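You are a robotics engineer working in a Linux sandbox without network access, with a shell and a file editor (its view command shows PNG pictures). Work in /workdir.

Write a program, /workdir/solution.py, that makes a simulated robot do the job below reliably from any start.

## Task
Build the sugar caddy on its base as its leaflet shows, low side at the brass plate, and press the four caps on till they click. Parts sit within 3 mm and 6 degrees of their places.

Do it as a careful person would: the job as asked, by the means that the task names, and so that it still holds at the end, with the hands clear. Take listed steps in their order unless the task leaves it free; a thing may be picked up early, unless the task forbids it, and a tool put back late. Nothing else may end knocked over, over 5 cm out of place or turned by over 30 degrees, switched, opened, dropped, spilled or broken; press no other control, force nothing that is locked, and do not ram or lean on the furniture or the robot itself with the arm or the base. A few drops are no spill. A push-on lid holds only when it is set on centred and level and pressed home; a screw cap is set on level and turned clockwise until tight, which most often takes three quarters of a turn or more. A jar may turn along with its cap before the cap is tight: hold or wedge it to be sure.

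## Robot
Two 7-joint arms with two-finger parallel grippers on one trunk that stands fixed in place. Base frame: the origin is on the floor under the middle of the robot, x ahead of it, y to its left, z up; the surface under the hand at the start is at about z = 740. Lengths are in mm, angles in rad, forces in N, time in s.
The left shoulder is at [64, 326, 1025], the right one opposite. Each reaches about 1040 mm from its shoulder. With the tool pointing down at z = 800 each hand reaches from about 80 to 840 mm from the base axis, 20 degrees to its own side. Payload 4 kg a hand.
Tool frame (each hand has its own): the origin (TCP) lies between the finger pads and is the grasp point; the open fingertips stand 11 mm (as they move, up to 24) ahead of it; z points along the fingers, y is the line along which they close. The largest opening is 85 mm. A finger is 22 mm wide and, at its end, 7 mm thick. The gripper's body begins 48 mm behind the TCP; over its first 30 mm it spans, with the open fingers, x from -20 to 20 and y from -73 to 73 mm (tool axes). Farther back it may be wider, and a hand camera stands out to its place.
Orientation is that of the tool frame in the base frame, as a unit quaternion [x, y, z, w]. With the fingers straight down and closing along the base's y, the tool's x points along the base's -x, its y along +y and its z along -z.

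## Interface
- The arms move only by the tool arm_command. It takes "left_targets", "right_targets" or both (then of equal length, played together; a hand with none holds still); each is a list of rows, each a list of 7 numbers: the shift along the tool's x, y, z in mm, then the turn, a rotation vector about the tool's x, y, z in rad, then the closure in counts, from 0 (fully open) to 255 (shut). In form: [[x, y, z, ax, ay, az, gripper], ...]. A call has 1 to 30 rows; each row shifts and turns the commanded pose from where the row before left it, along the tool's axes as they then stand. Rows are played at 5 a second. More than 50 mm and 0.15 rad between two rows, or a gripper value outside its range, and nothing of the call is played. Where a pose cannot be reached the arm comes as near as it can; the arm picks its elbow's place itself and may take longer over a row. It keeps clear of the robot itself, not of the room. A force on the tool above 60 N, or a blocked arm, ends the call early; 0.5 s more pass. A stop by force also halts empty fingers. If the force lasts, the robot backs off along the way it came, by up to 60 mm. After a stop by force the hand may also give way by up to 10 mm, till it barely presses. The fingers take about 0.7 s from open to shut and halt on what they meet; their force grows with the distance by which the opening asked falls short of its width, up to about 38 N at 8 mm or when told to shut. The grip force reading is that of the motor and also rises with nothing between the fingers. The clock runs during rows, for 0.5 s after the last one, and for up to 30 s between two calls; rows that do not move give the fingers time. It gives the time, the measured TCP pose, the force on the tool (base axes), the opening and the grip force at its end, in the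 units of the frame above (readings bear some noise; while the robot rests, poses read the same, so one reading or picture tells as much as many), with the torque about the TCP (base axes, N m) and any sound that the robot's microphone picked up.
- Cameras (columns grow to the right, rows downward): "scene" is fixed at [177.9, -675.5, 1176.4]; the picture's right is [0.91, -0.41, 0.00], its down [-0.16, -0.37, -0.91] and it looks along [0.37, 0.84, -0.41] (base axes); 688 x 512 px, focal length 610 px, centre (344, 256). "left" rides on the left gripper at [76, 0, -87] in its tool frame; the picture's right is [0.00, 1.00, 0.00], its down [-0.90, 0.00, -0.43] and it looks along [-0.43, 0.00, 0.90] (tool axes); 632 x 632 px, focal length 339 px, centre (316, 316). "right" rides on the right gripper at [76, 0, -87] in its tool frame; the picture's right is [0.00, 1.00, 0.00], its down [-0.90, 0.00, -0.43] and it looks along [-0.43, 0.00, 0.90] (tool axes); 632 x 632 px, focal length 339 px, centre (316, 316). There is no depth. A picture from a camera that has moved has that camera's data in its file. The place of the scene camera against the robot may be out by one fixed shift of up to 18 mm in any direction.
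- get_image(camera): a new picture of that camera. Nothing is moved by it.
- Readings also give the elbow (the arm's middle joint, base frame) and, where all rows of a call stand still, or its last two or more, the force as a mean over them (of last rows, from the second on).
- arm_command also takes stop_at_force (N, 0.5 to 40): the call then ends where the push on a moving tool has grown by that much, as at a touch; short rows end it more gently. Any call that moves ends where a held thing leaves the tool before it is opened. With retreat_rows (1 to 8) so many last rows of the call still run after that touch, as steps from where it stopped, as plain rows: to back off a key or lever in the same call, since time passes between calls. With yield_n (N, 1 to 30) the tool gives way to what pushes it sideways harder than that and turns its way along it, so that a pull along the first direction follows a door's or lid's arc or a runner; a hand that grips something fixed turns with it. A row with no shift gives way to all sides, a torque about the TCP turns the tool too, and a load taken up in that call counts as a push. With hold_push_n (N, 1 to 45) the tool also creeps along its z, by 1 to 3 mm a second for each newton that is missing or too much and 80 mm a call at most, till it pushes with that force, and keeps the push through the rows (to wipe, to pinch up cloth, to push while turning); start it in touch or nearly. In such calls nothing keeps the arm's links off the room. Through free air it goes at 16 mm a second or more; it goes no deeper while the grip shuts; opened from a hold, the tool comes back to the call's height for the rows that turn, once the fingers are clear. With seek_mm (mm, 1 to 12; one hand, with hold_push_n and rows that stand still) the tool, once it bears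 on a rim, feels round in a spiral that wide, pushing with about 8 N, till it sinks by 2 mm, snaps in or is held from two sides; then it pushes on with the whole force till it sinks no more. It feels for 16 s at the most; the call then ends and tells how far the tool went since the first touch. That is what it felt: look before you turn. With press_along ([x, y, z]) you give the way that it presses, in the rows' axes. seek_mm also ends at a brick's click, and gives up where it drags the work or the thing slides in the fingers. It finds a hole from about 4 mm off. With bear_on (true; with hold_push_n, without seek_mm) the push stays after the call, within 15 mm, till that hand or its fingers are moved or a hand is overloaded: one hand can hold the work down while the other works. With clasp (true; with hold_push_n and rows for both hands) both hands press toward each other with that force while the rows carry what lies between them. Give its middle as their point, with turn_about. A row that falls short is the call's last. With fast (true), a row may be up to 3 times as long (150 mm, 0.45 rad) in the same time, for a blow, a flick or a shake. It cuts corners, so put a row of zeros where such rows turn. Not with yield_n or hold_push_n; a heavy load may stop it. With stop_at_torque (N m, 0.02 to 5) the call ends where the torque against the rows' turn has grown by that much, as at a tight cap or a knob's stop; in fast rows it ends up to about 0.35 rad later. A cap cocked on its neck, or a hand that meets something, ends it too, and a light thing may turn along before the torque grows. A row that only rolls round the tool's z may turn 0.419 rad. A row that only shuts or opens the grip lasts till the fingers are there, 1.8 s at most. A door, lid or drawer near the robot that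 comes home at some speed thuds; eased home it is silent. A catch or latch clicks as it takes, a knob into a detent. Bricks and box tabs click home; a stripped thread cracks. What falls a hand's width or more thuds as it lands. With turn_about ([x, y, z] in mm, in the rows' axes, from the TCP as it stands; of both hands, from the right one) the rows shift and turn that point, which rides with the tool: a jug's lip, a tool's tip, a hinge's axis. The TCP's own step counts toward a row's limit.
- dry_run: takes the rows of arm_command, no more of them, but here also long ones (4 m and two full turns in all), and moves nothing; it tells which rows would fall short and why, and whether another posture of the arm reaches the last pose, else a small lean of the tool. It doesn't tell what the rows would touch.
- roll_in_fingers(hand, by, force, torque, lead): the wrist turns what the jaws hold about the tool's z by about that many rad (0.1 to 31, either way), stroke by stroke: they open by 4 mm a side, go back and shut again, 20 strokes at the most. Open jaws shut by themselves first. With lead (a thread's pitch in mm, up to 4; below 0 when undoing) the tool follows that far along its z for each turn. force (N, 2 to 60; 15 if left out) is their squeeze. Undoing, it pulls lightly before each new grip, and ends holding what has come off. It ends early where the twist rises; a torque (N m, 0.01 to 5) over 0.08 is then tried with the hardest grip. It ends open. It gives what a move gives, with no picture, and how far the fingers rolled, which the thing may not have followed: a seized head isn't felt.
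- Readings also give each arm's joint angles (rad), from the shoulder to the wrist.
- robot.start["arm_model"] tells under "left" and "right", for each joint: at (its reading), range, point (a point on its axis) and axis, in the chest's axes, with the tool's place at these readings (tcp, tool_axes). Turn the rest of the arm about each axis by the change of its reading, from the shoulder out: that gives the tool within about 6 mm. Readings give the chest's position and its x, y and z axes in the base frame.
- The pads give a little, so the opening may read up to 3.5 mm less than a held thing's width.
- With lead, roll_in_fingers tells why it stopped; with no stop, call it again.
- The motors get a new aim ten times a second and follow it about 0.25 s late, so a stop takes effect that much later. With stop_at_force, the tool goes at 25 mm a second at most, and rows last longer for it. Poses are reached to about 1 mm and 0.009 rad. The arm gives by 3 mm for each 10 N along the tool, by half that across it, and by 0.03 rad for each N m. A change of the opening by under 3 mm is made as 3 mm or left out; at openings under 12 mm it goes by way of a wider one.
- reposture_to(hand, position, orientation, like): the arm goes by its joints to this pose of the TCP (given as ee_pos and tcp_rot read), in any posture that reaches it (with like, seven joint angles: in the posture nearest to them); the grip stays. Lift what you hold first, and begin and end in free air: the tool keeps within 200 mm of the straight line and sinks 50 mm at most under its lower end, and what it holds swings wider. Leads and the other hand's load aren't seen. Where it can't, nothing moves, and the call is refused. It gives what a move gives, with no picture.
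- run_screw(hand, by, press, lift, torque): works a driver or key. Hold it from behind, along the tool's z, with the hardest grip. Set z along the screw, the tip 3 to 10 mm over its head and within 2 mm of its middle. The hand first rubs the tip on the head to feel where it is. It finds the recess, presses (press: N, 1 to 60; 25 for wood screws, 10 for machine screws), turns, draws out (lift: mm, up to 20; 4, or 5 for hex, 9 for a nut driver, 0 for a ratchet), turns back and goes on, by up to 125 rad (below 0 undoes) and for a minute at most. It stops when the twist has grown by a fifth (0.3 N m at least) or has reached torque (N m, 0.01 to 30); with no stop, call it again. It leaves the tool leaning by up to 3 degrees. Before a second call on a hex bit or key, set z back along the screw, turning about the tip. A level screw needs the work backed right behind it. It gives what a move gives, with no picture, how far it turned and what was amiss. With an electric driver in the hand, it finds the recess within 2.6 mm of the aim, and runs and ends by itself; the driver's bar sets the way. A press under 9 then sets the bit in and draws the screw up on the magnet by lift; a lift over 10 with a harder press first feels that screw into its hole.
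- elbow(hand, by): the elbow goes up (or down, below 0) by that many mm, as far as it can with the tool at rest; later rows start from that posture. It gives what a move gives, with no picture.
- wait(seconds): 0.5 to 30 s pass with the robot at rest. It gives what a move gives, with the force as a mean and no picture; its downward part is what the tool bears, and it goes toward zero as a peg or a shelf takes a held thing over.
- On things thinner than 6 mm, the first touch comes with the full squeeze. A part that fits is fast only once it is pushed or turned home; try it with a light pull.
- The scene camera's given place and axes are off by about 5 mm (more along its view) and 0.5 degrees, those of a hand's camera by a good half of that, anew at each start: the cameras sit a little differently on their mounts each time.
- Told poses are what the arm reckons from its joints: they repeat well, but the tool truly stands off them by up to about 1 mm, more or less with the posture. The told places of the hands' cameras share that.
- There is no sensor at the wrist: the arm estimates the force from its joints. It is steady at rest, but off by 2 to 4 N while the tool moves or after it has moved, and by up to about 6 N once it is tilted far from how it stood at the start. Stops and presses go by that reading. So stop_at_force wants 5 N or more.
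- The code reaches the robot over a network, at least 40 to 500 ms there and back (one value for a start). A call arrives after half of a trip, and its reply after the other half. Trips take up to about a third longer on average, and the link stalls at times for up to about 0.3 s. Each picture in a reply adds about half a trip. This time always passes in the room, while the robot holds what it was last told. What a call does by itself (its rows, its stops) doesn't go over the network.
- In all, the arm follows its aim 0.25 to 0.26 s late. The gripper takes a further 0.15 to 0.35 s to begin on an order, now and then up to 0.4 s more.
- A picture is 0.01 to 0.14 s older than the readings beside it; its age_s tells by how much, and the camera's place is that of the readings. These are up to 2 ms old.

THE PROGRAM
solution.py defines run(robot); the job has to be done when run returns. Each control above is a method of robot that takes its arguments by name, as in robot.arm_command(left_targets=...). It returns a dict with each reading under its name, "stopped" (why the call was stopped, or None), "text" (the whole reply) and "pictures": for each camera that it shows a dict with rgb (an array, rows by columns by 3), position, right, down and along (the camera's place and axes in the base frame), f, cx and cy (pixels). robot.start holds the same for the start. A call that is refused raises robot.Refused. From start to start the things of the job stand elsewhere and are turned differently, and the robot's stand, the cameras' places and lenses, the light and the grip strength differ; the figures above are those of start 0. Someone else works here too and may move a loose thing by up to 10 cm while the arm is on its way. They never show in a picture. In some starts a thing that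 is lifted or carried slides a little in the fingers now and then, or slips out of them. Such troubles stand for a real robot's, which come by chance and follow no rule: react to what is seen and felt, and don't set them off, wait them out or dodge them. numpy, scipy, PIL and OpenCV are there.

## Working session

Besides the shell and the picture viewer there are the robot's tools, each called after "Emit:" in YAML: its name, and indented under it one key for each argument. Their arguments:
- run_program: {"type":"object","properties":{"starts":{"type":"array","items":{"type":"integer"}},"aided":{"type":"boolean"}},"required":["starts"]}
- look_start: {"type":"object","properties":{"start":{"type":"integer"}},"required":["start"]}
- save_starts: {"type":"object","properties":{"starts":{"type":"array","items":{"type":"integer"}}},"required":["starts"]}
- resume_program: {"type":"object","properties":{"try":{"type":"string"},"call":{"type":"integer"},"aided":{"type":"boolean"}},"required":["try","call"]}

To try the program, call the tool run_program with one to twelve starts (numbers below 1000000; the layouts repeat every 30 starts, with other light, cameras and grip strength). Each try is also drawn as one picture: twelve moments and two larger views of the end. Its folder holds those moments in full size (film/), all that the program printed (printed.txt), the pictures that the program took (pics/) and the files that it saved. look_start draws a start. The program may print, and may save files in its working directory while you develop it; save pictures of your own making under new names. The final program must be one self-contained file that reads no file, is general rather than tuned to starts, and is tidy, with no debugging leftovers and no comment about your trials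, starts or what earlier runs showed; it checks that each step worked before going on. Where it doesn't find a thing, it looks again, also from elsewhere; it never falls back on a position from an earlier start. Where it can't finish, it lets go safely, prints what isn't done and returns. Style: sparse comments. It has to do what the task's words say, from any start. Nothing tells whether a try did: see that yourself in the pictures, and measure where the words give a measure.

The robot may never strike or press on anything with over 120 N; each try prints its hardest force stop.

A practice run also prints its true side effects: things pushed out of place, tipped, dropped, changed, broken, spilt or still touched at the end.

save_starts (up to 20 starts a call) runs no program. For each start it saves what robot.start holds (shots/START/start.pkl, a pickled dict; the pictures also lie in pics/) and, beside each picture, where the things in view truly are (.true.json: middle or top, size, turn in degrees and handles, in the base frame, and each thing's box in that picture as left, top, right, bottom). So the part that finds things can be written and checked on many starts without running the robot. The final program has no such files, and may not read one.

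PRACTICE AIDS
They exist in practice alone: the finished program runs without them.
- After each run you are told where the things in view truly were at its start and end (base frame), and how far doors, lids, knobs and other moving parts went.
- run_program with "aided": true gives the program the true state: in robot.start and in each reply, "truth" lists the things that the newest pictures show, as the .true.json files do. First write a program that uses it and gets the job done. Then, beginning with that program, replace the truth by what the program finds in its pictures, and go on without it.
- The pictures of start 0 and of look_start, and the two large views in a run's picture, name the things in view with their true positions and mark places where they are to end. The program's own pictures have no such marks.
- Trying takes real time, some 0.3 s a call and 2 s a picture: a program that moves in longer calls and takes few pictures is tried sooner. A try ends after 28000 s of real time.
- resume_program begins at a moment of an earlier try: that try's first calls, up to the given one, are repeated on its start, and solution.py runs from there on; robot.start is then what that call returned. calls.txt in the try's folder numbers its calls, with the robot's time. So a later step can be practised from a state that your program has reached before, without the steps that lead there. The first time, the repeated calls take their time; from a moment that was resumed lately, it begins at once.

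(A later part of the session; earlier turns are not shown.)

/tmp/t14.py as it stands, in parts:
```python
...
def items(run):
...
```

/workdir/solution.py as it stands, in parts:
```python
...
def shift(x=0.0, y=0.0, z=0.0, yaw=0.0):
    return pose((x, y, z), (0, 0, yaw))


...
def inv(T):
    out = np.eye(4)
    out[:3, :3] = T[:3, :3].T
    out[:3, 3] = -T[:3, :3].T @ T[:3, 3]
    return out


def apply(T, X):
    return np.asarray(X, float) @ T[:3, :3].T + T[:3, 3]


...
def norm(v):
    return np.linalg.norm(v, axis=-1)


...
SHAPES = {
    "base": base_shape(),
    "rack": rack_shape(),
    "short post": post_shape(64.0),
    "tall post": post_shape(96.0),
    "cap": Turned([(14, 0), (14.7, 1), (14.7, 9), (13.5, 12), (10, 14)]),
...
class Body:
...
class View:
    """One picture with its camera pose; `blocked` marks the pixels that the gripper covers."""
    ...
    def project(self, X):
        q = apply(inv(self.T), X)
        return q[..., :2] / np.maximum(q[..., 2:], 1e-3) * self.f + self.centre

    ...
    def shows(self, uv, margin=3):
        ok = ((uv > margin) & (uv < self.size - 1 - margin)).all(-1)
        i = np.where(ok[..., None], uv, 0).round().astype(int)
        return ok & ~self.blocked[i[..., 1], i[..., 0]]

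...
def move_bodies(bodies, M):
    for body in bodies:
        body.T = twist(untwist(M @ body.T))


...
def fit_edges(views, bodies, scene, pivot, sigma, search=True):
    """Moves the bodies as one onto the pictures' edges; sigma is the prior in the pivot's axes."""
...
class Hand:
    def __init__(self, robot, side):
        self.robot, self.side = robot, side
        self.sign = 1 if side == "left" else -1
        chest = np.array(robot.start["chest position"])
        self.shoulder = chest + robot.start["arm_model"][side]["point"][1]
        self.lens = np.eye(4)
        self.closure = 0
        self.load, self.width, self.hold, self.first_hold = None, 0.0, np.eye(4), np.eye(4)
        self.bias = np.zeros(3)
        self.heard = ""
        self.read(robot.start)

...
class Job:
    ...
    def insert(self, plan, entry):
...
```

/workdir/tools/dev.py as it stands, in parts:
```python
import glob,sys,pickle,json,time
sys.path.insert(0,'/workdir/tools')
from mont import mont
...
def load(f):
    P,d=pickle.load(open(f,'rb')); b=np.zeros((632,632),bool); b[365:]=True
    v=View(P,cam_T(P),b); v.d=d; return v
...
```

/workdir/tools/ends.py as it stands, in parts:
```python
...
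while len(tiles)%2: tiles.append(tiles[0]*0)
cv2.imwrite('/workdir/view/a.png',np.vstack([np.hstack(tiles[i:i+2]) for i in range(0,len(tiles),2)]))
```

```bash
cd /workdir; cat > /tmp/m2.py <<'EOF'
import glob,json,cv2,numpy as np,sys
sys.path.insert(0,'/workdir')
import solution as S
# true base pose, and the tall post whose cap the truth list leaves out
D={450:(500,128,-90,578,246),451:(454,172,-90,532,54),452:(430,100,-90,508,219),453:(604,86,-85,693,-24),
454:(487,98,-86,556,222),455:(453,26,84,387,152),456:(505,-12,-91,580,-133),457:(574,78,80,475,-24),
458:(493,74,-83,585,-34),459:(485,98,-86,571,-14),460:(620,21,-87,692,142),461:(430,118,75,323,24)}
tiles=[]
for s,(bx,by,yaw,px,py) in D.items():
    base=S.Body('base',S.SHAPES['base'],S.shift(bx,by,S.TABLE+S.BASE_THICK,np.radians(yaw)))
    parts=[S.Body(n,S.SHAPES[n],base.T@T) for n,pl,_ in S.STEPS for T in pl]
    cap=min([b for b in parts if b.name=='cap'],key=lambda b:S.norm(b.T[:2,3]-(px,py)))
    rest=[base]+[b for b in parts if b is not cap]
    ps=sorted(glob.glob('runs/059_start%d/pics/*.json'%s),key=lambda p:int(p.split('/')[-1].split('_')[0]))[-4:]
    views=[]
    for p in ps:
        j=json.load(open(p)); f=glob.glob(p[:-5]+'.[pj][np]g')[0]; j['rgb']=cv2.imread(f)[...,::-1].copy()
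        T=np.eye(4); T[:3,:3]=np.array([j['right'],j['down'],j['along']]).T; T[:3,3]=j['position']
        T[:3,:3]=S.Rotation.from_matrix(T[:3,:3]).as_matrix()
        blocked=cv2.dilate(((cv2.blur(j['rgb'].max(2),(9,9))<85)&(np.arange(632)[:,None]>355)).astype(np.uint8),np.ones((5,5),np.uint8))>0
        v=S.View(j,T,blocked); b0=base.T
        S.fit_edges([v],rest,rest+[cap],base.T,(5,5,4,0.008,0.008,0.015))
        S.fit_edges([v],rest,rest+[cap],base.T,(2,2,2,0.008,0.008,0.008),search=False)
        v.T=b0@S.inv(base.T)@v.T; S.move_bodies(rest,b0@S.inv(base.T)); views.append(v)
    probe=S.Body('cap',cap.shape,cap.T)
    fit=S.fit_edges(views,[probe],rest,probe.T,(3,3,3,0.001,0.001,0.001))
    print(s,'support %.2f'%fit.support,'n',fit.count,'offset mm',np.round((probe.T-cap.T)[:3,3],1))
    c=cap.T[:3,3]+(0,0,7)
    v=max(views,key=lambda v:v.shows(v.project(S.apply(cap.T,cap.shape.corners))).mean()-S.norm(v.T[:3,3]-c)/3000)
    u=v.project(c); r=55; k=300/(2*r)
    im=cv2.warpAffine(v.rgb[...,::-1],np.array([[k,0,150-k*u[0]],[0,k,150-k*u[1]]]),(300,300),flags=cv2.INTER_CUBIC)
    cv2.drawMarker(im,(150,150),(255,0,255),0,14,1); cv2.putText(im,str(s),(5,22),0,0.7,(0,255,255),2); tiles.append(im)
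cv2.imwrite('view/a.png',np.vstack([np.hstack(tiles[i:i+4]) for i in (0,4,8)]))
EOF
python3 /tmp/m2.py; rm -rf /workdir/__pycache__
```

```text
450 support 0.87 n 120 offset mm [-1.  -0.1 -0.5]
451 support 0.90 n 151 offset mm [-0.5 -0.  -0.4]
452 support 0.89 n 120 offset mm [-0.8 -0.1  0.1]
453 support 0.94 n 120 offset mm [-0.3  0.2 -0.6]
454 support 0.84 n 120 offset mm [-0.8 -0.1 -0.1]
455 support 0.93 n 120 offset mm [ 0.6 -0.4  0.3]
456 support 0.92 n 129 offset mm [-0.5 -0.2 -1.2]
457 support 0.96 n 135 offset mm [-0.6 -0.4 -1.7]
458 support 0.92 n 159 offset mm [-0.4  0.1 -0.8]
459 support 0.94 n 142 offset mm [-0.8  0.3 -0.4]
460 support 0.91 n 92 offset mm [-0.4 -0.  -0.3]
461 support 0.90 n 148 offset mm [ 0.2  0.4 -1. ]
```

View /workdir/view/a.png

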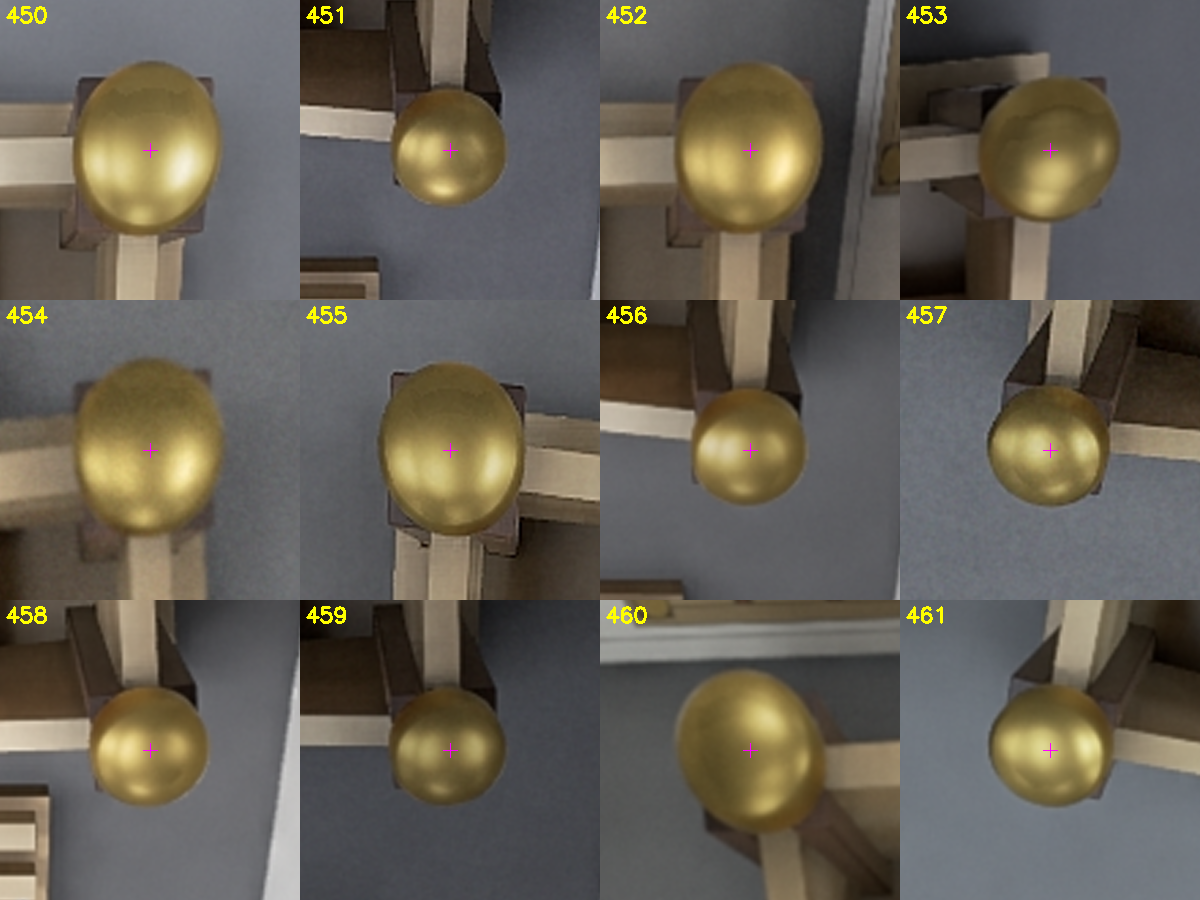

